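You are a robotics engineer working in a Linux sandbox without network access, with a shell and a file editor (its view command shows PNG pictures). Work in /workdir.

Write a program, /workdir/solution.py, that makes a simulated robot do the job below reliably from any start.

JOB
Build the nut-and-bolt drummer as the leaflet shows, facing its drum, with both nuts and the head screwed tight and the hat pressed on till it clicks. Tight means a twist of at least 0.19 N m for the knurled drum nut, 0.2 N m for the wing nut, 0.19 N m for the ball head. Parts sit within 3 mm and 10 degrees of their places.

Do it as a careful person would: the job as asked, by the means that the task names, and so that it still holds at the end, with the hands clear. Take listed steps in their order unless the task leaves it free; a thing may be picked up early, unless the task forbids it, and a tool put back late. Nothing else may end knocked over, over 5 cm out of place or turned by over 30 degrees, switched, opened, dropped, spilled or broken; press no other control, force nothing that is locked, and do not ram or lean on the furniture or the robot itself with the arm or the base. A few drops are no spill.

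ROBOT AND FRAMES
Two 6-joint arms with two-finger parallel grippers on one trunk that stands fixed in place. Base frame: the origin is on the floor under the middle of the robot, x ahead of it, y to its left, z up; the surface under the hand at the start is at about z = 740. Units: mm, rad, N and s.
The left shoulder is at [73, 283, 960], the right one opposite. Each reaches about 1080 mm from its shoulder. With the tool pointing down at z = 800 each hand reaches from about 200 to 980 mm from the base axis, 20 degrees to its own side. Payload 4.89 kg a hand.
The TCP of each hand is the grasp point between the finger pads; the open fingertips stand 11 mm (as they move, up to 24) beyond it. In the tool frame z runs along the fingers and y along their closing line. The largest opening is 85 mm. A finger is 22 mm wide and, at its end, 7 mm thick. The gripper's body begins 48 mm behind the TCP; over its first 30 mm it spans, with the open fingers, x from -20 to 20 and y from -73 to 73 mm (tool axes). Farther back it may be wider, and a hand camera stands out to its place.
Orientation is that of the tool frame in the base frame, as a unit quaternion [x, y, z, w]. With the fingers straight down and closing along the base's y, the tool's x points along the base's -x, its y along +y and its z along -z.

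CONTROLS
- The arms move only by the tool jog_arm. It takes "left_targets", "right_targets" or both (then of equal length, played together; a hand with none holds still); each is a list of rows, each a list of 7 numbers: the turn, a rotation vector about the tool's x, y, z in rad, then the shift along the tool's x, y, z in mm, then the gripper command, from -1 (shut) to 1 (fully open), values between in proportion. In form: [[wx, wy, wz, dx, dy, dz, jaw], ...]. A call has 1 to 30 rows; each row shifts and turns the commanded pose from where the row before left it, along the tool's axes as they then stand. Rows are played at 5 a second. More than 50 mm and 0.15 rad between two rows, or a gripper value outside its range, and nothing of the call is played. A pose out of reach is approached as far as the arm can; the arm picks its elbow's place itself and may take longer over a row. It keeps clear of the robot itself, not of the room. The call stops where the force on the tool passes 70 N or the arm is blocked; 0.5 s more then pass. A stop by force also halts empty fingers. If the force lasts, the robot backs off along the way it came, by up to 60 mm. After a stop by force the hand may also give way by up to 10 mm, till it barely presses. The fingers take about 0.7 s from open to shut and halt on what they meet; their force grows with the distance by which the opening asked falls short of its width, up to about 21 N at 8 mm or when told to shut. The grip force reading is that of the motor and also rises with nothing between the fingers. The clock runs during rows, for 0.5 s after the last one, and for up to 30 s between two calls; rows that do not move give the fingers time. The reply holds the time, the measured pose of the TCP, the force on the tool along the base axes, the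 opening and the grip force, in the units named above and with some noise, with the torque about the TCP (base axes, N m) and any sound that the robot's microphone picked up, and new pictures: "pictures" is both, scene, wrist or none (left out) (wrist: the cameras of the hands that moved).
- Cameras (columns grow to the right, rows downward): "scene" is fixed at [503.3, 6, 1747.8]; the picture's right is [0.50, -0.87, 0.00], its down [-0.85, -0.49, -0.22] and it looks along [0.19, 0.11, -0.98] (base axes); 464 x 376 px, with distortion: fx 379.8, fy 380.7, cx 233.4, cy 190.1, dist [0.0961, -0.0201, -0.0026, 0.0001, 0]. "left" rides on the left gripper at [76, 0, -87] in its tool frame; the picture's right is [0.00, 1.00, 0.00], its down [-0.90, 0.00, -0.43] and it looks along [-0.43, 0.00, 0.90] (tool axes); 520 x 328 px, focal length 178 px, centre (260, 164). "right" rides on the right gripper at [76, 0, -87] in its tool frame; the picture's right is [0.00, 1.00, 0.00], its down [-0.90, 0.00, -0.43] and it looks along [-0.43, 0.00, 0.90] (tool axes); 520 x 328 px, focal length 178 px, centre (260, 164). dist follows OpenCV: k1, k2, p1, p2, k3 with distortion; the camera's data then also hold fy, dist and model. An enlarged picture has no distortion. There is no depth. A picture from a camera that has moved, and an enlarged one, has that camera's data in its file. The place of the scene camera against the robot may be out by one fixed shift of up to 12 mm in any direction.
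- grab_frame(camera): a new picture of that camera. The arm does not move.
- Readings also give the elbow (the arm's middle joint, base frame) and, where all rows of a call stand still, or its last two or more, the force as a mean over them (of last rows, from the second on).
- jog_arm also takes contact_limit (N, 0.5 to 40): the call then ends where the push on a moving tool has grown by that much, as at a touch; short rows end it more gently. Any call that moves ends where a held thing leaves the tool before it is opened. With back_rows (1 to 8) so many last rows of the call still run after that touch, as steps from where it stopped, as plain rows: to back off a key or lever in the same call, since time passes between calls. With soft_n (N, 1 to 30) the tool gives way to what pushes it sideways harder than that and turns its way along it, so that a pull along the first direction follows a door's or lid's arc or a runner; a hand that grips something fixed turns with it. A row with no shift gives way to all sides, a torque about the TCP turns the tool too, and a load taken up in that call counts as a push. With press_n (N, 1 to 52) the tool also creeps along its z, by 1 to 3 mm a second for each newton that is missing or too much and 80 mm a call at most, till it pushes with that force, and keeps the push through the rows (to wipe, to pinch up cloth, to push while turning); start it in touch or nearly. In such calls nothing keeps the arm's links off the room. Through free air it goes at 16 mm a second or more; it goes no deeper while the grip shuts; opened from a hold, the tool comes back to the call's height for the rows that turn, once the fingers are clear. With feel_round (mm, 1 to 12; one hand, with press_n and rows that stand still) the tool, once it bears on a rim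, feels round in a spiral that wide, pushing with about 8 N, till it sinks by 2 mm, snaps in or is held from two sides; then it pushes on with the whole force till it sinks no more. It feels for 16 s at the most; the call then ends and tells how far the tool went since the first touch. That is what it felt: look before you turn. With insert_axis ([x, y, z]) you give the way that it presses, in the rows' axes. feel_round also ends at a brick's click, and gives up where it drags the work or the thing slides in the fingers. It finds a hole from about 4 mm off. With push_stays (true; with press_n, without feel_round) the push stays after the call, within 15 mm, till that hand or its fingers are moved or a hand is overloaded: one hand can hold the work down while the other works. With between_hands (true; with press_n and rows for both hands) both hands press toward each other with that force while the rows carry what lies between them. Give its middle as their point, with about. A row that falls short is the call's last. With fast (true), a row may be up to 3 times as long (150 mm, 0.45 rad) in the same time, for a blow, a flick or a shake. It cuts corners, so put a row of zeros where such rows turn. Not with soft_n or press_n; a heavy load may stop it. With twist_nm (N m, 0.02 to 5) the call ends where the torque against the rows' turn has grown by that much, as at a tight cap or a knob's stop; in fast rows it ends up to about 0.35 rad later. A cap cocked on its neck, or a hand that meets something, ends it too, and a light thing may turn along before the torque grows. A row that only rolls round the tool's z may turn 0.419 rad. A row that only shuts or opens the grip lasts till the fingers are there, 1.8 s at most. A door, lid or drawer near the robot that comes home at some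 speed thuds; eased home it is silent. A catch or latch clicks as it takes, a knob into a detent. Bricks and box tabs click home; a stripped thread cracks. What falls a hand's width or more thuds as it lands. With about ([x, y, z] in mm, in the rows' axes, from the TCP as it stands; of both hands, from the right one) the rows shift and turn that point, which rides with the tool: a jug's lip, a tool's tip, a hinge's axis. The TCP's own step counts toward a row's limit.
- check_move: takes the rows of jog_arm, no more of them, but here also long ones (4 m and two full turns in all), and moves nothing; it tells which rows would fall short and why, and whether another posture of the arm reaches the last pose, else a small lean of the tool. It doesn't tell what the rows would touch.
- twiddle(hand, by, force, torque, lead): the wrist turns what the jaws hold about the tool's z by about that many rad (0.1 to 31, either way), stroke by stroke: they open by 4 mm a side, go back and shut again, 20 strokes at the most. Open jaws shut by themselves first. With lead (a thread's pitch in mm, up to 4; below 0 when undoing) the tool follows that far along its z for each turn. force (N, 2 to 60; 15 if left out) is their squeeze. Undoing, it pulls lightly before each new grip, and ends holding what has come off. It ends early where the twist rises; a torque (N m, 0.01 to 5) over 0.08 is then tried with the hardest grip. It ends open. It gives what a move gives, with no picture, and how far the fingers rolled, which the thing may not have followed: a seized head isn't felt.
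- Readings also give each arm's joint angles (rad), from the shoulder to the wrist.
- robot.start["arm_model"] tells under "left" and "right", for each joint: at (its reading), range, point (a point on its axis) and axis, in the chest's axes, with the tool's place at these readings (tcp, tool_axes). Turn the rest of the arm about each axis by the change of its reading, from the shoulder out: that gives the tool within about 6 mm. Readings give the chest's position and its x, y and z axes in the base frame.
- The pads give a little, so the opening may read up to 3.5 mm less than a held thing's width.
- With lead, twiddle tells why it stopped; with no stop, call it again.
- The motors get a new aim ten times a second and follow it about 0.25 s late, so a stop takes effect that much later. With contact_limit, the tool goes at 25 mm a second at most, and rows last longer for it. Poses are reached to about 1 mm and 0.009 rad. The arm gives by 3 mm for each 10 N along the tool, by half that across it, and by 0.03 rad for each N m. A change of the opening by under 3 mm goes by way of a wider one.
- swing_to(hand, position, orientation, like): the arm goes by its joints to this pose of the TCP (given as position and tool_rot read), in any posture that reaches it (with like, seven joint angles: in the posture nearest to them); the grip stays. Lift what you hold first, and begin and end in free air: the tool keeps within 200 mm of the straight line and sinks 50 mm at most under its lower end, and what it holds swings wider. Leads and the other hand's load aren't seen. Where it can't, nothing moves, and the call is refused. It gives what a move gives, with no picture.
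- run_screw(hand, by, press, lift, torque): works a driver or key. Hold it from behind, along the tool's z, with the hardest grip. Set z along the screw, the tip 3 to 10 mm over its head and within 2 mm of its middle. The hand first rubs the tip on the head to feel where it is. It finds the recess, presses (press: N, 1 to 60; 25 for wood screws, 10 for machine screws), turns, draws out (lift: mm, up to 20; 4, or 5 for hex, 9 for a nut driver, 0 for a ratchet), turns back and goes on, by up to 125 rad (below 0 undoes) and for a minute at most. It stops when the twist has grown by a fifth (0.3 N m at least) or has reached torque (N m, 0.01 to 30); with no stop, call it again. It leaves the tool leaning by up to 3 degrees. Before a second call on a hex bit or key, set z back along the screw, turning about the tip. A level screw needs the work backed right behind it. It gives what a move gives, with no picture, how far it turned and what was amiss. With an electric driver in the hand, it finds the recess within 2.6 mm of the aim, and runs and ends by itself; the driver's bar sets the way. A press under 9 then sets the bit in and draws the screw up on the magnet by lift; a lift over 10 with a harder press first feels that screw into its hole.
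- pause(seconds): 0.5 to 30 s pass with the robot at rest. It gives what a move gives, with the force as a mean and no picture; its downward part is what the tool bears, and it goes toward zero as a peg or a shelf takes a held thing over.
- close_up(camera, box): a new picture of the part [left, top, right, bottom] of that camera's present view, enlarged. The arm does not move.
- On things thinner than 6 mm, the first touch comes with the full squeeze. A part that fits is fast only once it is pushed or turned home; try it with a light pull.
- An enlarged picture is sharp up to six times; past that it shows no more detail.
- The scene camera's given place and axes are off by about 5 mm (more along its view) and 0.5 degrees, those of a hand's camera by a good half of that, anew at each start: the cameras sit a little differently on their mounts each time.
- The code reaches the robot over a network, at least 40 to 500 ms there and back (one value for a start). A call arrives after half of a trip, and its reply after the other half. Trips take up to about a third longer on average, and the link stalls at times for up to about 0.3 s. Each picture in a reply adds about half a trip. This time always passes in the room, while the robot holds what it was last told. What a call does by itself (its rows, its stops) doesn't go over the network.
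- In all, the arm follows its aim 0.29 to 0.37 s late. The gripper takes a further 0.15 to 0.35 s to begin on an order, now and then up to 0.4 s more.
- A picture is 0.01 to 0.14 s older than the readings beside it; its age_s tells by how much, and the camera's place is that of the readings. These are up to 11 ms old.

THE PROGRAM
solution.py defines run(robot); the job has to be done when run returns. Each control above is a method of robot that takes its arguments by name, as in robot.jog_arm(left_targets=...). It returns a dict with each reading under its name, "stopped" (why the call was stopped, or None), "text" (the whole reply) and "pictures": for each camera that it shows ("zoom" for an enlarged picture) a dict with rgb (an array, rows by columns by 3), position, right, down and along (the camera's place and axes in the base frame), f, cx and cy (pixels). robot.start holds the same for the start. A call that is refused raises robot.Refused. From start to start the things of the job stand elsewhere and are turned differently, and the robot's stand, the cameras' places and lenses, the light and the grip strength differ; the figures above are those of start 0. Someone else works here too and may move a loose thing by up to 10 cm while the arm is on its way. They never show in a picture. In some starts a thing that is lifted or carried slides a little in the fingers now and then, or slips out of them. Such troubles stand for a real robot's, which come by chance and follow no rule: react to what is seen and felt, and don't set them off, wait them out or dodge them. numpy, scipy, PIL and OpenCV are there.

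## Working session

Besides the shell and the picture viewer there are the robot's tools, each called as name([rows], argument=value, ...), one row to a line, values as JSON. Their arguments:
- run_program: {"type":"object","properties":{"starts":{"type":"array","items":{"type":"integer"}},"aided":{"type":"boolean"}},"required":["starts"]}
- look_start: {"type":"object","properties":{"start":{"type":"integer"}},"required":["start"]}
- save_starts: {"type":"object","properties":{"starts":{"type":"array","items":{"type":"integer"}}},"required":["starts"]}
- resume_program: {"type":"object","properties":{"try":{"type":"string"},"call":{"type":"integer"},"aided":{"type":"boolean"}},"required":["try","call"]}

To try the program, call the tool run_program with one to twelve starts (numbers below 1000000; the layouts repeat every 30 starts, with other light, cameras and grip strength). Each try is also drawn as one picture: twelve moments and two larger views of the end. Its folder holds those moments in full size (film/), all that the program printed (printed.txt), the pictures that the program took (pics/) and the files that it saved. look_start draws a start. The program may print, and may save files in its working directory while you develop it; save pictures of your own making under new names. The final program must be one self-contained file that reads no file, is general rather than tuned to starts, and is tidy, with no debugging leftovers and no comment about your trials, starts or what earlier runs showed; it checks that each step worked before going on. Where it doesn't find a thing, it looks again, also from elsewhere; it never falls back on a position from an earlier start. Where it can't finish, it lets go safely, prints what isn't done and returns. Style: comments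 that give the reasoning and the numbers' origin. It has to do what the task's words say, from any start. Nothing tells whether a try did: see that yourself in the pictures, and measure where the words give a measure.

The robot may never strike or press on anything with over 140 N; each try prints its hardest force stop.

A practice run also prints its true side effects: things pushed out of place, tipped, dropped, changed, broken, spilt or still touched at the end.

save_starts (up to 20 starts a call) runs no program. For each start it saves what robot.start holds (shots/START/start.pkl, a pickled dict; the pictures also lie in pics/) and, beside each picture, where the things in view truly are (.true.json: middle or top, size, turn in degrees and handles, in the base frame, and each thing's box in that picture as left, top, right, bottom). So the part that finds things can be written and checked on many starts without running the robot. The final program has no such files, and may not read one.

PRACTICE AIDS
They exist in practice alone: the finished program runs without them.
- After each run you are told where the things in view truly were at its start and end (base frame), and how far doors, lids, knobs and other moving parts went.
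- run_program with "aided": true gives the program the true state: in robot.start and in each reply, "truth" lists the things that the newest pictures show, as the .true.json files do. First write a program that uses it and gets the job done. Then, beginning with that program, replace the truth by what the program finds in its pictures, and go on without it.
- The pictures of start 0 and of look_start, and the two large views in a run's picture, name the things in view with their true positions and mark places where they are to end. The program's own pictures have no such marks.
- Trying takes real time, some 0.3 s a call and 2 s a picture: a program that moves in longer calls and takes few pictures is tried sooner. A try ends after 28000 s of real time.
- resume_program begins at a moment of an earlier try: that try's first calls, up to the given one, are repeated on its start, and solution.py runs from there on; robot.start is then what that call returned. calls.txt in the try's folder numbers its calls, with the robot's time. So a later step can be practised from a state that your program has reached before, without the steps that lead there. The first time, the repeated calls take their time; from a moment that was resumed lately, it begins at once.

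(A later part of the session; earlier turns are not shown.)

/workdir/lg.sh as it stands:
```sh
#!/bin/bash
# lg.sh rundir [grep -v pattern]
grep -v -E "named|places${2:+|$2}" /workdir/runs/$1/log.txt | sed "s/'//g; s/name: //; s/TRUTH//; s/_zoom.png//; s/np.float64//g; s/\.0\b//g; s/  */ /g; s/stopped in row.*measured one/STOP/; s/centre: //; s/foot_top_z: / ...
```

run_program(starts=[30,37,43,45,46,48])

```text
start 30: the program ran to its end; ended at 1583 s after 1086 calls; force stops 0; side effects: none; picture: runs/030_start30/film.png
truly, at the start (base frame, mm): copper drum middle [843.0, -194.0, 769.0], turned -140.0 degrees; drum skin middle [670.0, -155.0, 764.0], turned -90.0 degrees; cymbal tube middle [750.0, -70.0, 786.0], turned -90.0 degrees; cymbal middle [755.0, -155.0, 765.0], turned -90.0 degrees; long stool nut middle [842.0, 74.0, 765.0], turned 140.0 degrees; leg piece middle [759.0, 214.0, 759.0], turned -176.0 degrees; body spring middle [586.0, 304.0, 759.0], turned -59.0 degrees; arm piece middle [823.0, 338.0, 757.0], turned 45.0 degrees; knurled drum nut middle [605.0, 255.0, 749.0], turned -126.0 degrees; wing nut middle [873.0, 4.0, 746.0], turned -90.0 degrees; ball head middle [728.0, 308.0, 767.0], turned 51.0 degrees; hat middle [797.0, 139.0, 758.0], turned -144.0 degrees; folded blue t-shirt middle [720.0, -378.0, 771.0], turned -89.0 degrees; folded blue t-shirt middle [728.0, -373.0, 750.0], turned -91.0 degrees; drummer base middle [695.0, 80.0, 804.0], turned -90.0 degrees; green work mat middle [740.0, 80.0, 767.0], turned -90.0 degrees
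truly, at the end (base frame, mm): copper drum middle [701.0, 75.0, 777.0], turned -90.0 degrees; drum skin middle [701.0, 75.0, 796.0], turned -25.0 degrees; cymbal tube middle [704.0, 27.0, 794.0], turned -147.0 degrees; cymbal middle [704.0, 27.0, 828.0], turned -86.0 degrees; long stool nut middle [697.0, 141.0, 773.0], turned 154.0 degrees; leg piece middle [698.0, 126.0, 780.0], turned -86.0 degrees; body spring middle [697.0, 141.0, 818.0], turned -63.0 degrees; arm piece middle [699.0, 119.0, 827.0], turned -85.0 degrees; knurled drum nut middle [701.0, 74.0, 805.0], turned -60.0 degrees; wing nut middle [704.0, 27.0, 840.0], turned 22.0 degrees; ball head middle [697.0, 141.0, 865.0], turned 43.0 degrees; hat middle [697.0, 141.0, 882.0], turned -86.0 degrees; red t-shirt middle [737.0, 547.0, 779.0], its own corners (two of the hem, then the upper outer ends) [[763.0, 486.0, 745.0], [716.0, 537.0, 745.0], [749.0, 654.0, 745.0], [778.0, 571.0, 745.0]], the middle of its top edge [756.0, 562.0, 823.0], 17% lying open; folded blue t-shirt middle [720.0, -378.0, 771.0], turned -89.0 degrees; white basket middle [725.0, 565.0, 770.0], turned -90.0 degrees; folded blue t-shirt middle [728.0, -373.0, 750.0], turned -91.0 degrees
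copper drum: in place (+0.4 mm from its seat, 0 degrees askew)
drum skin: in place (+0.1 mm from its seat, 0 degrees askew)
knurled drum nut: in place (-0.2 mm from its seat, tight at 0.29 N m)
cymbal tube: in place (+0.4 mm from its seat, 0 degrees askew)
cymbal: in place (+0.6 mm from its seat, 1 degrees askew)
wing nut: the fingers are 0 mm apart, not 10; looking again
wing nut: it has turned in the fingers; looking again
wing nut: in place (+0.3 mm from its seat, tight at 0.30 N m)
long stool nut: it no longer lies where it was measured; looking again
long stool nut: in place (+0.6 mm from its seat, 0 degrees askew)
leg piece: in place (+0.4 mm from its seat, 2 degrees askew)
body spring: in place (+1.1 mm from its seat, 1 degrees askew)
arm piece: in place (+0.5 mm from its seat, 5 degrees askew)
ball head: in place (+0.2 mm from its seat, tight at 0.29 N m)
hat: in place (+1.2 mm from its seat, 0 degrees askew, clicked)
BUILT

start 37: the program ran to its end; ended at 1742 s after 1180 calls; force stops 0; side effects: none; picture: runs/030_start37/film.png
truly, at the start (base frame, mm): copper drum middle [690.0, -75.0, 769.0], turned 101.0 degrees; drum skin middle [520.0, -155.0, 764.0], turned -90.0 degrees; cymbal tube middle [600.0, -70.0, 786.0], turned -90.0 degrees; cymbal middle [605.0, -155.0, 765.0], turned -90.0 degrees; long stool nut middle [492.0, 312.0, 765.0], turned -36.0 degrees; leg piece middle [442.0, 149.0, 751.0], turned 87.0 degrees; body spring middle [696.0, 178.0, 770.0], turned -168.0 degrees; arm piece middle [579.0, 253.0, 757.0], turned 75.0 degrees; knurled drum nut middle [698.0, -195.0, 758.0], turned 2.0 degrees; wing nut middle [625.0, 10.0, 760.0], turned -112.0 degrees; ball head middle [683.0, 350.0, 767.0],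 turned 174.0 degrees; hat middle [663.0, -144.0, 758.0], turned 78.0 degrees; folded blue t-shirt middle [570.0, -378.0, 771.0], turned -89.0 degrees; drummer leaflet middle [858.0, 110.0, 873.0], turned -92.0 degrees; teal t-shirt middle [808.0, -386.0, 779.0], its own corners (two of the hem, then the upper outer ends) [[782.0, -326.0, 745.0], [829.0, -376.0, 745.0], [796.0, -493.0, 745.0], [768.0, -411.0, 745.0]], the middle of its top edge [789.0, -402.0, 823.0], 17% lying open; folded blue t-shirt middle [578.0, -373.0, 750.0], turned -91.0 degrees
truly, at the end (base frame, mm): copper drum middle [547.0, 71.0, 777.0], turned 56.0 degrees; drum skin middle [546.0, 71.0, 796.0], turned -135.0 degrees; cymbal tube middle [545.0, 23.0, 794.0], turned -17.0 degrees; cymbal middle [545.0, 23.0, 828.0], turned -91.0 degrees; long stool nut middle [546.0, 138.0, 773.0], turned -30.0 degrees; leg piece middle [547.0, 123.0, 780.0], turned -90.0 degrees; body spring middle [546.0, 138.0, 818.0], turned -166.0 degrees; arm piece middle [546.0, 116.0, 827.0], turned -92.0 degrees; knurled drum nut middle [546.0, 71.0, 805.0], turned 27.0 degrees; wing nut middle [546.0, 23.0, 840.0], turned -166.0 degrees; ball head middle [547.0, 138.0, 865.0], turned 158.0 degrees; hat middle [547.0, 138.0, 882.0], turned 90.0 degrees; red t-shirt middle [587.0, 547.0, 779.0], its own corners (two of the hem, then the upper outer ends) [[613.0, 486.0, 745.0], [566.0, 537.0, 745.0], [599.0, 654.0, 745.0], [627.0, 571.0, 745.0]], the middle of its top edge [606.0, 563.0, 823.0], 17% lying open; folded blue t-shirt middle [570.0, -378.0, 771.0], turned -89.0 degrees; white basket middle [575.0, 565.0, 770.0], turned -90.0 degrees; folded blue t-shirt middle [578.0, -373.0, 750.0], turned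 -91.0 degrees
copper drum: in place (-0.3 mm from its seat, 0 degrees askew)
drum skin: in place (-0.0 mm from its seat, 0 degrees askew)
knurled drum nut: in place (-0.2 mm from its seat, tight at 0.29 N m)
cymbal tube: in place (-0.2 mm from its seat, 0 degrees askew)
cymbal: in place (+0.3 mm from its seat, 0 degrees askew)
wing nut: the fingers are 23 mm apart, not 32; looking again
wing nut: it isn't on its post; looking again
wing nut: the left hand was stopped in row 8 (left hand): the held thing left the tool; looking again
wing nut: it has turned in the fingers; looking again
wing nut: in place (-0.4 mm from its seat, tight at 0.30 N m)
long stool nut: in place (-0.2 mm from its seat, 0 degrees askew)
leg piece: in place (-0.6 mm from its seat, 3 degrees askew)
body spring: in place (+0.3 mm from its seat, 0 degrees askew)
arm piece: in place (-0.5 mm from its seat, 4 degrees askew)
ball head: in place (-0.7 mm from its seat, tight at 0.29 N m)
hat: in place (+0.4 mm from its seat, 0 degrees askew, clicked)
BUILT

start 43: the program ran to its end; ended at 1631 s after 931 calls; force stops 0; side effects: none; picture: runs/030_start43/film.png
truly, at the start (base frame, mm): copper drum middle [497.0, 182.0, 758.0], turned 76.0 degrees; drum skin middle [570.0, -205.0, 764.0], turned -90.0 degrees; cymbal tube middle [650.0, -120.0, 786.0], turned -90.0 degrees; cymbal middle [655.0, -205.0, 765.0], turned -90.0 degrees; long stool nut middle [493.0, -35.0, 754.0], turned 84.0 degrees; leg piece middle [481.0, 47.0, 748.0], turned 173.0 degrees; body spring middle [474.0, 267.0, 759.0], turned -76.0 degrees; arm piece middle [578.0, 319.0, 755.0], turned 174.0 degrees; knurled drum nut middle [584.0, 237.0, 758.0], turned 59.0 degrees; wing nut middle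 [657.0, -263.0, 760.0], turned -162.0 degrees; ball head middle [757.0, 85.0, 767.0], turned 100.0 degrees; hat middle [723.0, -122.0, 758.0], turned -144.0 degrees; folded blue t-shirt middle [620.0, -428.0, 771.0], turned -89.0 degrees; folded blue t-shirt middle [628.0, -423.0, 750.0], turned -91.0 degrees; red t-shirt middle [637.0, 497.0, 779.0], its own corners (two of the hem, then the upper outer ends) [[663.0, 436.0, 745.0], [616.0, 487.0, 745.0], [649.0, 604.0, 745.0], [678.0, 521.0, 745.0]], the middle of its top edge [656.0, 512.0, 823.0], 17% lying open; drummer base middle [595.0, 30.0, 804.0], turned -90.0 degrees
truly, at the end (base frame, mm): copper drum middle [596.0, 17.0, 777.0], turned 31.0 degrees; drum skin middle [597.0, 17.0, 796.0], turned -49.0 degrees; cymbal tube middle [597.0, -31.0, 794.0], turned -32.0 degrees; cymbal middle [597.0, -31.0, 828.0], turned -91.0 degrees; long stool nut middle [598.0, 84.0, 773.0], turned 90.0 degrees; leg piece middle [597.0, 69.0, 780.0], turned -90.0 degrees; body spring middle [597.0, 84.0, 818.0], turned -77.0 degrees; arm piece middle [597.0, 61.0, 827.0], turned -91.0 degrees; knurled drum nut middle [597.0, 17.0, 805.0], turned 96.0 degrees; wing nut middle [597.0, -31.0, 840.0], turned -117.0 degrees; ball head middle [597.0, 84.0, 865.0], turned 124.0 degrees; hat middle [597.0, 84.0, 882.0], turned -150.0 degrees; red t-shirt middle [637.0, 497.0, 779.0], its own corners (two of the hem, then the upper outer ends) [[663.0, 436.0, 745.0], [616.0, 487.0, 745.0], [649.0, 604.0, 745.0], [678.0, 521.0, 745.0]], the middle of its top edge [656.0, 512.0, 823.0], 17% lying open; folded blue t-shirt middle [620.0, -428.0, 771.0], turned -89.0 degrees; white basket middle [625.0, 515.0, 770.0], turned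 -90.0 degrees; folded blue t-shirt middle [628.0, -423.0, 750.0], turned -91.0 degrees
copper drum: in place (-0.3 mm from its seat, 0 degrees askew)
drum skin: in place (-0.3 mm from its seat, 0 degrees askew)
knurled drum nut: in place (+0.0 mm from its seat, tight at 0.29 N m)
cymbal tube: in place (-0.2 mm from its seat, 0 degrees askew)
cymbal: in place (+0.1 mm from its seat, 0 degrees askew)
wing nut: in place (-0.1 mm from its seat, tight at 0.30 N m)
long stool nut: in place (-0.2 mm from its seat, 0 degrees askew)
leg piece: in place (+0.1 mm from its seat, 3 degrees askew)
body spring: in place (+0.9 mm from its seat, 1 degrees askew)
arm piece: in place (-0.2 mm from its seat, 5 degrees askew)
ball head: in place (-0.2 mm from its seat, tight at 0.29 N m)
hat: in place (+0.3 mm from its seat, 0 degrees askew, clicked)
BUILT

start 45: the program ran to its end; ended at 1562 s after 1102 calls; force stops 0; side effects: none; picture: runs/030_start45/film.png
truly, at the start (base frame, mm): copper drum middle [830.0, -59.0, 769.0], turned -73.0 degrees; drum skin middle [670.0, -205.0, 764.0], turned -90.0 degrees; cymbal tube middle [750.0, -120.0, 786.0], turned -90.0 degrees; cymbal middle [755.0, -205.0, 765.0], turned -90.0 degrees; long stool nut middle [701.0, 163.0, 765.0], turned 46.0 degrees; leg piece middle [600.0, 264.0, 753.0], turned -175.0 degrees; body spring middle [634.0, 205.0, 770.0], turned -107.0 degrees; arm piece middle [826.0, 320.0, 755.0], turned 165.0 degrees; knurled drum nut middle [857.0, -214.0, 758.0], turned -112.0 degrees; wing nut middle [605.0, -75.0, 749.0], turned 46.0 degrees; ball head middle [833.0, 157.0, 767.0], turned -151.0 degrees; hat middle [708.0, 326.0, 758.0], turned -162.0 degrees; folded blue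 t-shirt middle [720.0, -428.0, 771.0], turned -89.0 degrees; folded blue t-shirt middle [728.0, -423.0, 750.0], turned -91.0 degrees; drummer base middle [695.0, 30.0, 804.0], turned -90.0 degrees; green work mat middle [740.0, 30.0, 767.0], turned -90.0 degrees
truly, at the end (base frame, mm): copper drum middle [697.0, 13.0, 777.0], turned -118.0 degrees; drum skin middle [697.0, 13.0, 796.0], turned -133.0 degrees; cymbal tube middle [698.0, -35.0, 794.0], turned -149.0 degrees; cymbal middle [698.0, -35.0, 828.0], turned -91.0 degrees; long stool nut middle [695.0, 80.0, 773.0], turned 30.0 degrees; leg piece middle [696.0, 65.0, 780.0], turned -89.0 degrees; body spring middle [696.0, 81.0, 818.0], turned -112.0 degrees; arm piece middle [696.0, 58.0, 827.0], turned -90.0 degrees; knurled drum nut middle [697.0, 13.0, 805.0], turned -32.0 degrees; wing nut middle [698.0, -35.0, 840.0], turned -113.0 degrees; ball head middle [696.0, 80.0, 865.0], turned -123.0 degrees; hat middle [696.0, 80.0, 882.0], turned 91.0 degrees; folded blue t-shirt middle [720.0, -428.0, 771.0], turned -89.0 degrees; red t-shirt middle [737.0, 497.0, 779.0], its own corners (two of the hem, then the upper outer ends) [[763.0, 436.0, 745.0], [716.0, 487.0, 745.0], [749.0, 604.0, 745.0], [778.0, 521.0, 745.0]], the middle of its top edge [756.0, 512.0, 823.0], 17% lying open; white basket middle [725.0, 515.0, 770.0], turned -90.0 degrees; folded blue t-shirt middle [728.0, -423.0, 750.0], turned -91.0 degrees
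copper drum: in place (-0.1 mm from its seat, 0 degrees askew)
drum skin: in place (+0.1 mm from its seat, 0 degrees askew)
knurled drum nut: in place (+0.1 mm from its seat, tight at 0.29 N m)
cymbal tube: in place (-0.0 mm from its seat, 0 degrees askew)
cymbal: in place (+0.2 mm from its seat, 1 degrees askew)
wing nut: the fingers are 23 mm apart, not 32; looking again
wing nut: the fingers are 23 mm apart, not 32; looking again
wing nut: the fingers are 22 mm apart, not 32; looking again
wing nut: in place (-0.2 mm from its seat, tight at 0.30 N m)
long stool nut: in place (+0.1 mm from its seat, 0 degrees askew)
leg piece: in place (-0.1 mm from its seat, 1 degrees askew)
body spring: the right hand was stopped in row 8 (right hand): the held thing left the tool; looking again
body spring: it isn't on its post; looking again
body spring: in place (+0.7 mm from its seat, 1 degrees askew)
arm piece: in place (+0.4 mm from its seat, 5 degrees askew)
ball head: in place (+0.2 mm from its seat, tight at 0.29 N m)
hat: in place (+1.2 mm from its seat, 0 degrees askew, clicked)
BUILT

start 46: the program ran to its end; ended at 1664 s after 1038 calls; force stops 0; side effects: none; picture: runs/030_start46/film.png
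truly, at the start (base frame, mm): copper drum middle [474.0, -9.0, 758.0], turned 78.0 degrees; drum skin middle [570.0, -205.0, 764.0], turned -90.0 degrees; cymbal tube middle [650.0, -120.0, 786.0], turned -90.0 degrees; cymbal middle [655.0, -205.0, 765.0], turned -90.0 degrees; long stool nut middle [541.0, 187.0, 765.0], turned -179.0 degrees; leg piece middle [480.0, 267.0, 748.0], turned 175.0 degrees; body spring middle [773.0, -89.0, 759.0], turned -112.0 degrees; arm piece middle [713.0, 278.0, 757.0], turned -105.0 degrees; knurled drum nut middle [611.0, 180.0, 758.0], turned -121.0 degrees; wing nut middle [533.0, -6.0, 760.0], turned -92.0 degrees; ball head middle [471.0, 65.0, 756.0], turned 40.0 degrees; hat middle [477.0, 154.0, 747.0], turned -145.0 degrees; folded blue t-shirt middle [620.0, -428.0, 771.0], turned -89.0 degrees; drummer base middle [595.0, 30.0, 804.0], turned -90.0 degrees; folded blue t-shirt middle [628.0, -423.0, 750.0], turned -91.0 degrees; green work mat middle [640.0, 30.0, 767.0], turned -90.0 degrees
truly, at the end (base frame, mm): copper drum middle [597.0, 16.0, 777.0], turned 30.0 degrees; drum skin middle [597.0, 16.0, 796.0], turned -47.0 degrees; cymbal tube middle [595.0, -32.0, 794.0], turned -152.0 degrees; cymbal middle [595.0, -32.0, 828.0], turned -92.0 degrees; long stool nut middle [598.0, 83.0, 773.0], turned -151.0 degrees; leg piece middle [597.0, 68.0, 780.0], turned -91.0 degrees; body spring middle [598.0, 83.0, 818.0], turned -113.0 degrees; arm piece middle [597.0, 61.0, 827.0], turned -91.0 degrees; knurled drum nut middle [597.0, 16.0, 805.0], turned -95.0 degrees; wing nut middle [596.0, -32.0, 840.0], turned -112.0 degrees; ball head middle [598.0, 83.0, 865.0], turned 66.0 degrees; hat middle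 [598.0, 83.0, 882.0], turned -151.0 degrees; red t-shirt middle [636.0, 498.0, 779.0], its own corners (two of the hem, then the upper outer ends) [[661.0, 437.0, 745.0], [615.0, 488.0, 745.0], [648.0, 604.0, 745.0], [676.0, 522.0, 745.0]], the middle of its top edge [655.0, 513.0, 823.0], 17% lying open; folded blue t-shirt middle [620.0, -428.0, 771.0], turned -89.0 degrees; white basket middle [623.0, 516.0, 770.0], turned -90.0 degrees; folded blue t-shirt middle [628.0, -423.0, 750.0], turned -91.0 degrees
copper drum: in place (-0.1 mm from its seat, 0 degrees askew)
drum skin: in place (-0.2 mm from its seat, 0 degrees askew)
knurled drum nut: in place (-0.1 mm from its seat, tight at 0.29 N m)
cymbal tube: in place (-0.1 mm from its seat, 0 degrees askew)
cymbal: in place (+0.1 mm from its seat, 0 degrees askew)
wing nut: the left hand was stopped in row 10 (left hand): the held thing left the tool; looking again
wing nut: it isn't on its post; looking again
wing nut: in place (-0.3 mm from its seat, tight at 0.30 N m)
long stool nut: in place (+0.0 mm from its seat, 0 degrees askew)
leg piece: the right hand falls short; looking again
leg piece: in place (-0.3 mm from its seat, 2 degrees askew)
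body spring: in place (+1.0 mm from its seat, 0 degrees askew)
arm piece: in place (+0.1 mm from its seat, 5 degrees askew)
ball head: in place (+0.0 mm from its seat, tight at 0.29 N m)
hat: in place (+0.6 mm from its seat, 1 degrees askew, clicked)
BUILT

start 48: the program ran to its end; ended at 1333 s after 930 calls; force stops 0; side effects: none; picture: runs/030_start48/film.png
truly, at the start (base frame, mm): copper drum middle [583.0, -90.0, 758.0], turned -178.0 degrees; drum skin middle [670.0, -155.0, 764.0], turned -90.0 degrees; cymbal tube middle [750.0, -70.0, 786.0], turned -90.0 degrees; cymbal middle [755.0, -155.0, 765.0], turned -90.0 degrees; long stool nut middle [786.0, 338.0, 765.0], turned 15.0 degrees; leg piece middle [754.0, 246.0, 759.0], turned 23.0 degrees; body spring middle [732.0, 313.0, 770.0], turned -149.0 degrees; arm piece middle [547.0, 299.0, 746.0], turned -131.0 degrees; knurled drum nut middle [575.0, 22.0, 747.0], turned 111.0 degrees; wing nut middle [594.0, 158.0, 749.0], turned 104.0 degrees; ball head middle [775.0, 124.0, 767.0], turned -51.0 degrees; hat middle [583.0, 93.0, 747.0], turned -113.0 degrees; folded blue t-shirt middle [720.0, -378.0, 771.0], turned -89.0 degrees; folded blue t-shirt middle [728.0, -373.0, 750.0], turned -91.0 degrees; red t-shirt middle [737.0, 547.0, 779.0], its own corners (two of the hem, then the upper outer ends) [[763.0, 487.0, 745.0], [716.0, 537.0, 745.0], [749.0, 654.0, 745.0], [777.0, 571.0, 745.0]], the middle of its top edge [756.0, 563.0, 823.0], 17% lying open; teal t-shirt middle [958.0, -386.0, 779.0], its own corners (two of the hem, then the upper outer ends) [[932.0, -326.0, 745.0], [979.0, -376.0, 745.0], [946.0, -493.0, 745.0], [918.0, -410.0, 745.0]],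 the middle of its top edge [939.0, -402.0, 823.0], 17% lying open
truly, at the end (base frame, mm): copper drum middle [695.0, 67.0, 777.0], turned 136.0 degrees; drum skin middle [696.0, 67.0, 796.0], turned -136.0 degrees; cymbal tube middle [694.0, 19.0, 794.0], turned -16.0 degrees; cymbal middle [694.0, 19.0, 828.0], turned -91.0 degrees; long stool nut middle [697.0, 134.0, 773.0], turned 27.0 degrees; leg piece middle [696.0, 119.0, 780.0], turned -91.0 degrees; body spring middle [696.0, 134.0, 818.0], turned -150.0 degrees; arm piece middle [696.0, 111.0, 827.0], turned -93.0 degrees; knurled drum nut middle [695.0, 67.0, 805.0], turned -172.0 degrees; wing nut middle [694.0, 19.0, 840.0], turned 155.0 degrees; ball head middle [696.0, 134.0, 865.0], turned -34.0 degrees; hat middle [696.0, 134.0, 882.0], turned -91.0 degrees; red t-shirt middle [737.0, 547.0, 779.0], its own corners (two of the hem, then the upper outer ends) [[763.0, 487.0, 745.0], [716.0, 537.0, 745.0], [749.0, 654.0, 745.0], [777.0, 571.0, 745.0]], the middle of its top edge [756.0, 563.0, 823.0], 17% lying open; folded blue t-shirt middle [720.0, -378.0, 771.0], turned -89.0 degrees; white basket middle [725.0, 565.0, 770.0], turned -90.0 degrees; folded blue t-shirt middle [728.0, -373.0, 750.0], turned -91.0 degrees
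copper drum: in place (+0.1 mm from its seat, 0 degrees askew)
drum skin: in place (+0.1 mm from its seat, 0 degrees askew)
knurled drum nut: in place (-0.2 mm from its seat, tight at 0.29 N m)
cymbal tube: in place (-0.2 mm from its seat, 0 degrees askew)
cymbal: in place (+0.4 mm from its seat, 0 degrees askew)
wing nut: in place (-0.1 mm from its seat, tight at 0.30 N m)
long stool nut: in place (+0.2 mm from its seat, 0 degrees askew)
leg piece: in place (+0.5 mm from its seat, 3 degrees askew)
body spring: in place (+0.2 mm from its seat, 1 degrees askew)
arm piece: in place (+0.4 mm from its seat, 6 degrees askew)
ball head: in place (-0.1 mm from its seat, tight at 0.29 N m)
hat: in place (+0.6 mm from its seat, 0 degrees askew, clicked)
BUILT
```

```bash
cd /workdir; cp -r src bak/src030; for s in 37 45 46; do echo == $s; W=125 ./lg.sh 030_start$s | awk '/SAVED 5/,/SAVED 6/' | grep -v -E "base|stroke|last look" | sed 's/held [0-9]* \[\([ 0-9.]\{5\}\).*\] tool/held \1/' | head -24; done
```

```text
== 37
 1030 SAVED 5 454
 1039 inspect wing nut 0.59 [625.16 10.64 759.83] [-0.5 0.57 0.02] 0
 1039 plan left 1.56 32.5 42.5 final True lean 0 0 tip [0. 0. 5.] goal [544.55 21.4 831.28]
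 1053 held 0.4 0 shift [-0.42 0.21 -0.01] turn [-0.07 -0.34 0.83]
 1056 held 0.44  shift [0.24 0.12 0.08] turn [-0.08 -0.26 0.79]
 1059 hover 0 [-0.07 -0.13 9.6 ] [-0.12 0.06 -0.02]
 1063 touch [-0.22 0.08 6.7 ] [0.6 0.3 1.2]
 1082 first turn None [-0.88 -1.15 6.5 ] [-2.6 -0.2 2.6]
 1089 pull 1.5 [-0.75 -1.07 6.81] [-2.32 1.29 -1.04]
 1091 pull 3 [-1.28 -0.37 10. ] [-0.02 0.06 -0.11]
 1093 pull 4.5 [-0.18 -0.27 11.1 ] [ 0.13 0.1 -0.29]
 1102 pull 1.5 [-1.21 0.71 13.1 ] [-0.09 -0.16 -0.25]
 1103 pull 3 [-1.71 -0.29 14.01] [-0.13 0.17 -0.32]
 1105 pull 4.5 [-0.15 -0.15 14.8 ] [-0.25 -0.1 -0.08]
 1107 held 0.47  shift [-0.05 0.06 0.02] turn [-0.08 -0.11 0.62]
 1117 hover 1 [0.06 0.13 8.37] [ 0.08 -0.26 0.2 ]
 1121 touch [0.16 0.43 6.27] [ 0.6 -1.4 -0.1]
 1136 first turn None [-0.33 -1.08 6.27] [-3.2 2.2 4.1]
 1140 pull 1.5 [-0.25 -1.04 6.98] [-2.28 2.01 -0.07]
 1144 pull 3 [ 0.31 -0.12 8.87] [0.1 0.05 0. ]
 1146 pull 4.5 [-0.23 -0.87 12.07] [-0.04 0.32 -0.17]
 1153 pull 1.5 [-0.67 -0.31 11.77] [-0.12 0.24 -0.24]
 1154 pull 3 [ 0.03 -0.81 14.58] [ 0.05 -0.01 -0.03]
 1156 pull 4.5 [-0.97 -0.31 15.37] [-0.2 0.32 -0.04]
== 45
 1114 SAVED 5 471
 1124 inspect wing nut 0.42 [605.22 -75.47 748.15] [ 0.28 0.17 -0.87] 1
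 1124 plan right 5.67 32.5 42.5 final True lean 1 0 tip [ 0. 0. 12.5] goal [696.91 -32.09 830.56]
 1136 MISHAP wing nut the fingers are 23 mm apart, not 32
 1146 inspect wing nut 0.46 [604.96 -74.83 748.81] [-0.26 0.64 0.67] 1
 1146 plan right 6.47 32.5 42.5 final True lean 1 0 tip [ 0. 0. 12.5] goal [696.91 -32.09 830.56]
 1156 MISHAP wing nut the fingers are 23 mm apart, not 32
 1166 inspect wing nut 0.34 [611.33 -75.97 748.16] [ 6.37 -1.14 -0.66] 1
 1167 plan right 6.26 32.5 37.5 final False lean 15 15 tip [ 0. -0.78 11.1 ] goal [ 659.57 -111.18 751.03]
 1178 MISHAP wing nut the fingers are 22 mm apart, not 32
 1191 inspect wing nut 0.02 [611.56 -78.23 747.88] [ 0.23 -2.26 -0.28] 13
 1251 inspect wing nut 0.63 [594.65 -83.77 745.79] [-0.18 -0.2 0.97] 90
 1252 plan left 7.44 26.203297697016353 36.20329769701635 final False lean 0 61 tip [ 0.66 -1.59 12.58] goal [788.05 3.95 754
 1270 held 0.58  shift [0.23 0.39 0.05] turn [ 0.03 0.27 -0.39]
 1277 set down [-0.2 -0.36 0.26] [-0.3 0.2 1.3]
 1299 inspect wing nut 0.58 [788.59 4.01 759.14] [-0.84 5.51 -3. ] 0
 1299 plan right 0.63 13 23 final True lean 0 0 tip [0. 0. 1.9] goal [696.91 -32.09 830.56]
 1318 held 0.56  shift [ 0.26 -0.32 0.01] turn [-0. -0.06 0.07]
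 1325 held 0.55  shift [ 0.06 -0.03 -0.06] turn [-0.04 -0.51 0.67]
 1334 hover 0 [0.06 0.21 8.52] [-0.01 0.06 -0.12]
 1341 touch [0.66 0.1 5.42] [-1.5 0.1 0.8]
 1363 first turn None [-0.41 -0.05 4.53] [-1.1 2.2 4.5]
 1371 pull 1.5 [-0.21 -0.05 4.63] [-0.08 3.96 -1.18]
 1378 pull 3 [1.17 0.48 6.62] [-0.36 1.55 -5.97]
== 46
 1082 SAVED 5 442
 1093 inspect wing nut 0.52 [533.45 -5.91 760. ] [-0.11 0.47 -0.01] 1
 1093 plan left 1.56 32.5 42.5 final True lean 1 0 tip [0. 0. 5.] goal [594.75 -31.12 831.23]
 1110 MISHAP wing nut the left hand was stopped in row 10 (left hand): the held thing left the tool
 1119 on post 506 0.06 [3.94 0.87 4.97] [ 6.85 7.67 10.17]
 1120 on post 507 0.14 [-0.29 -0.54 -0.35] [ 4.58 -4.27 19.34]
 1121 MISHAP wing nut it isnt on its post
 1166 inspect wing nut 0.56 [533.57 -8.66 757.22] [-0.11 -0.08 0.06] 90
 1166 plan left 7.51 26.16793162426994 36.16793162426994 final False lean 60 10 tip [9.89 3.09 1.95] goal [ 565.79 -110.9 754
 1191 held  0.34 shift [-0.68 -0.63 -0.19] turn [-0.07 -0.59 0.53]
 1196 set down [ 0.78 0.94 -1.03] [-1. -0.5 1.1]
 1213 inspect wing nut 0.53 [ 566.4 -111.61 759.76] [ 5.03 -2.81 -1.09] 1
 1213 plan right 0.7 13 23 final True lean 0 0 tip [0. 0. 1.9] goal [594.64 -31.3 831.23]
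 1229 held 0.57  shift [-0.32 0.01 -0.13] turn [-0.02 0.35 0.11]
 1233 held 0.58  shift [ 0.22 -0. -0.06] turn [-0.03 0.08 0.22]
 1241 hover 0 [-0.29 0.04 7.69] [0.18 0.09 0.09]
 1245 touch [ 0.32 -0.86 5.29] [-0.2 0.5 -0.5]
 1260 first turn None [ 0.53 -0.31 4.48] [-2.2 -1.1 3.3]
 1266 pull 1.5 [ 0.52 -0.21 4.48] [-0.84 -0.18 0.16]
 1271 pull 3 [ 0.42 -0.21 4.69] [ 0.02 0.59 -5.15]
 1298 on post 592 0.56 [-0.15 -0.02 5.09] [0.21 0.3 0.12]
 1645 on post 698 0.69 [ 0.06 0.13 -0.29] [ 0.34 -0.01 21.52]
 1646 SAVED 6 652
```

```bash
cd /workdir && W=125 ./lg.sh 030_start46 | awk '/SAVED 7/,/SAVED 8/' | grep -v -E "base|stroke|last look|held" | head -9; python - <<'E'
import re
for s in (30,37,43,45,46,48):
  for l in open(f'/workdir/runs/030_start{s}/calls.log'):
    F=eval(re.search(r'F (\[.*?\])',l).group(1))
    if sum(f*f for f in F)**.5>3 and ' o 8' in l or 'heard' in l and 'snap' not in l and 'click' not in l or 'short' in l: print(s,re.sub(r'M \[.*?\] q \[.*?\]','',l.strip())[:210])
E
```

```text
 1721 SAVED 7 701
 1727 MISHAP leg piece the right hand falls short
 1737 inspect leg piece 0.45 [480.34 267.08 748.88] [0.23 0.02 0.28] 33
 1737 plan right 0.9 24.7 34.7 final True lean 17 14 tip [-0.39 0. -0.25] goal [598.1 83.65 791.99]
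 1768 hover 0 [-0.09 -0.21 73.43] [ 0.17 -0.1 0. ]
 1771 peck 70 [ 0.01 -1.31 64.24] [-0.1 0.3 -1.7]
 1786 hover 0 [ 0.07 -0.18 62.28] [0.12 0.05 0.12]
 1791 peck 60.4 [ 0.05 0.02 55.08] [ 0. -0.1 -0.3]
 1804 slid to [-0.67 0.25 6.52] 4.999989086451706 [-3.8 -2.9 3.4]
45 844 t 1206.2 jog_arm r 8  p [694.2, 81.0, 910.6] o 10.6 0.1 F [0.4, -0.6, 0.0]  heard: thud | stopped in row 8 (right hand): the held thing left the tool; the commanded pose is now the measured one
46 455 t 739.0 jog_arm l 12  p [594.3, -30.8, 889.6] o 22.4 0.0 F [-0.5, 0.1, -0.1]  heard: thud | stopped in row 10 (left hand): the held thing left the tool; the commanded pose is now the measured one
```

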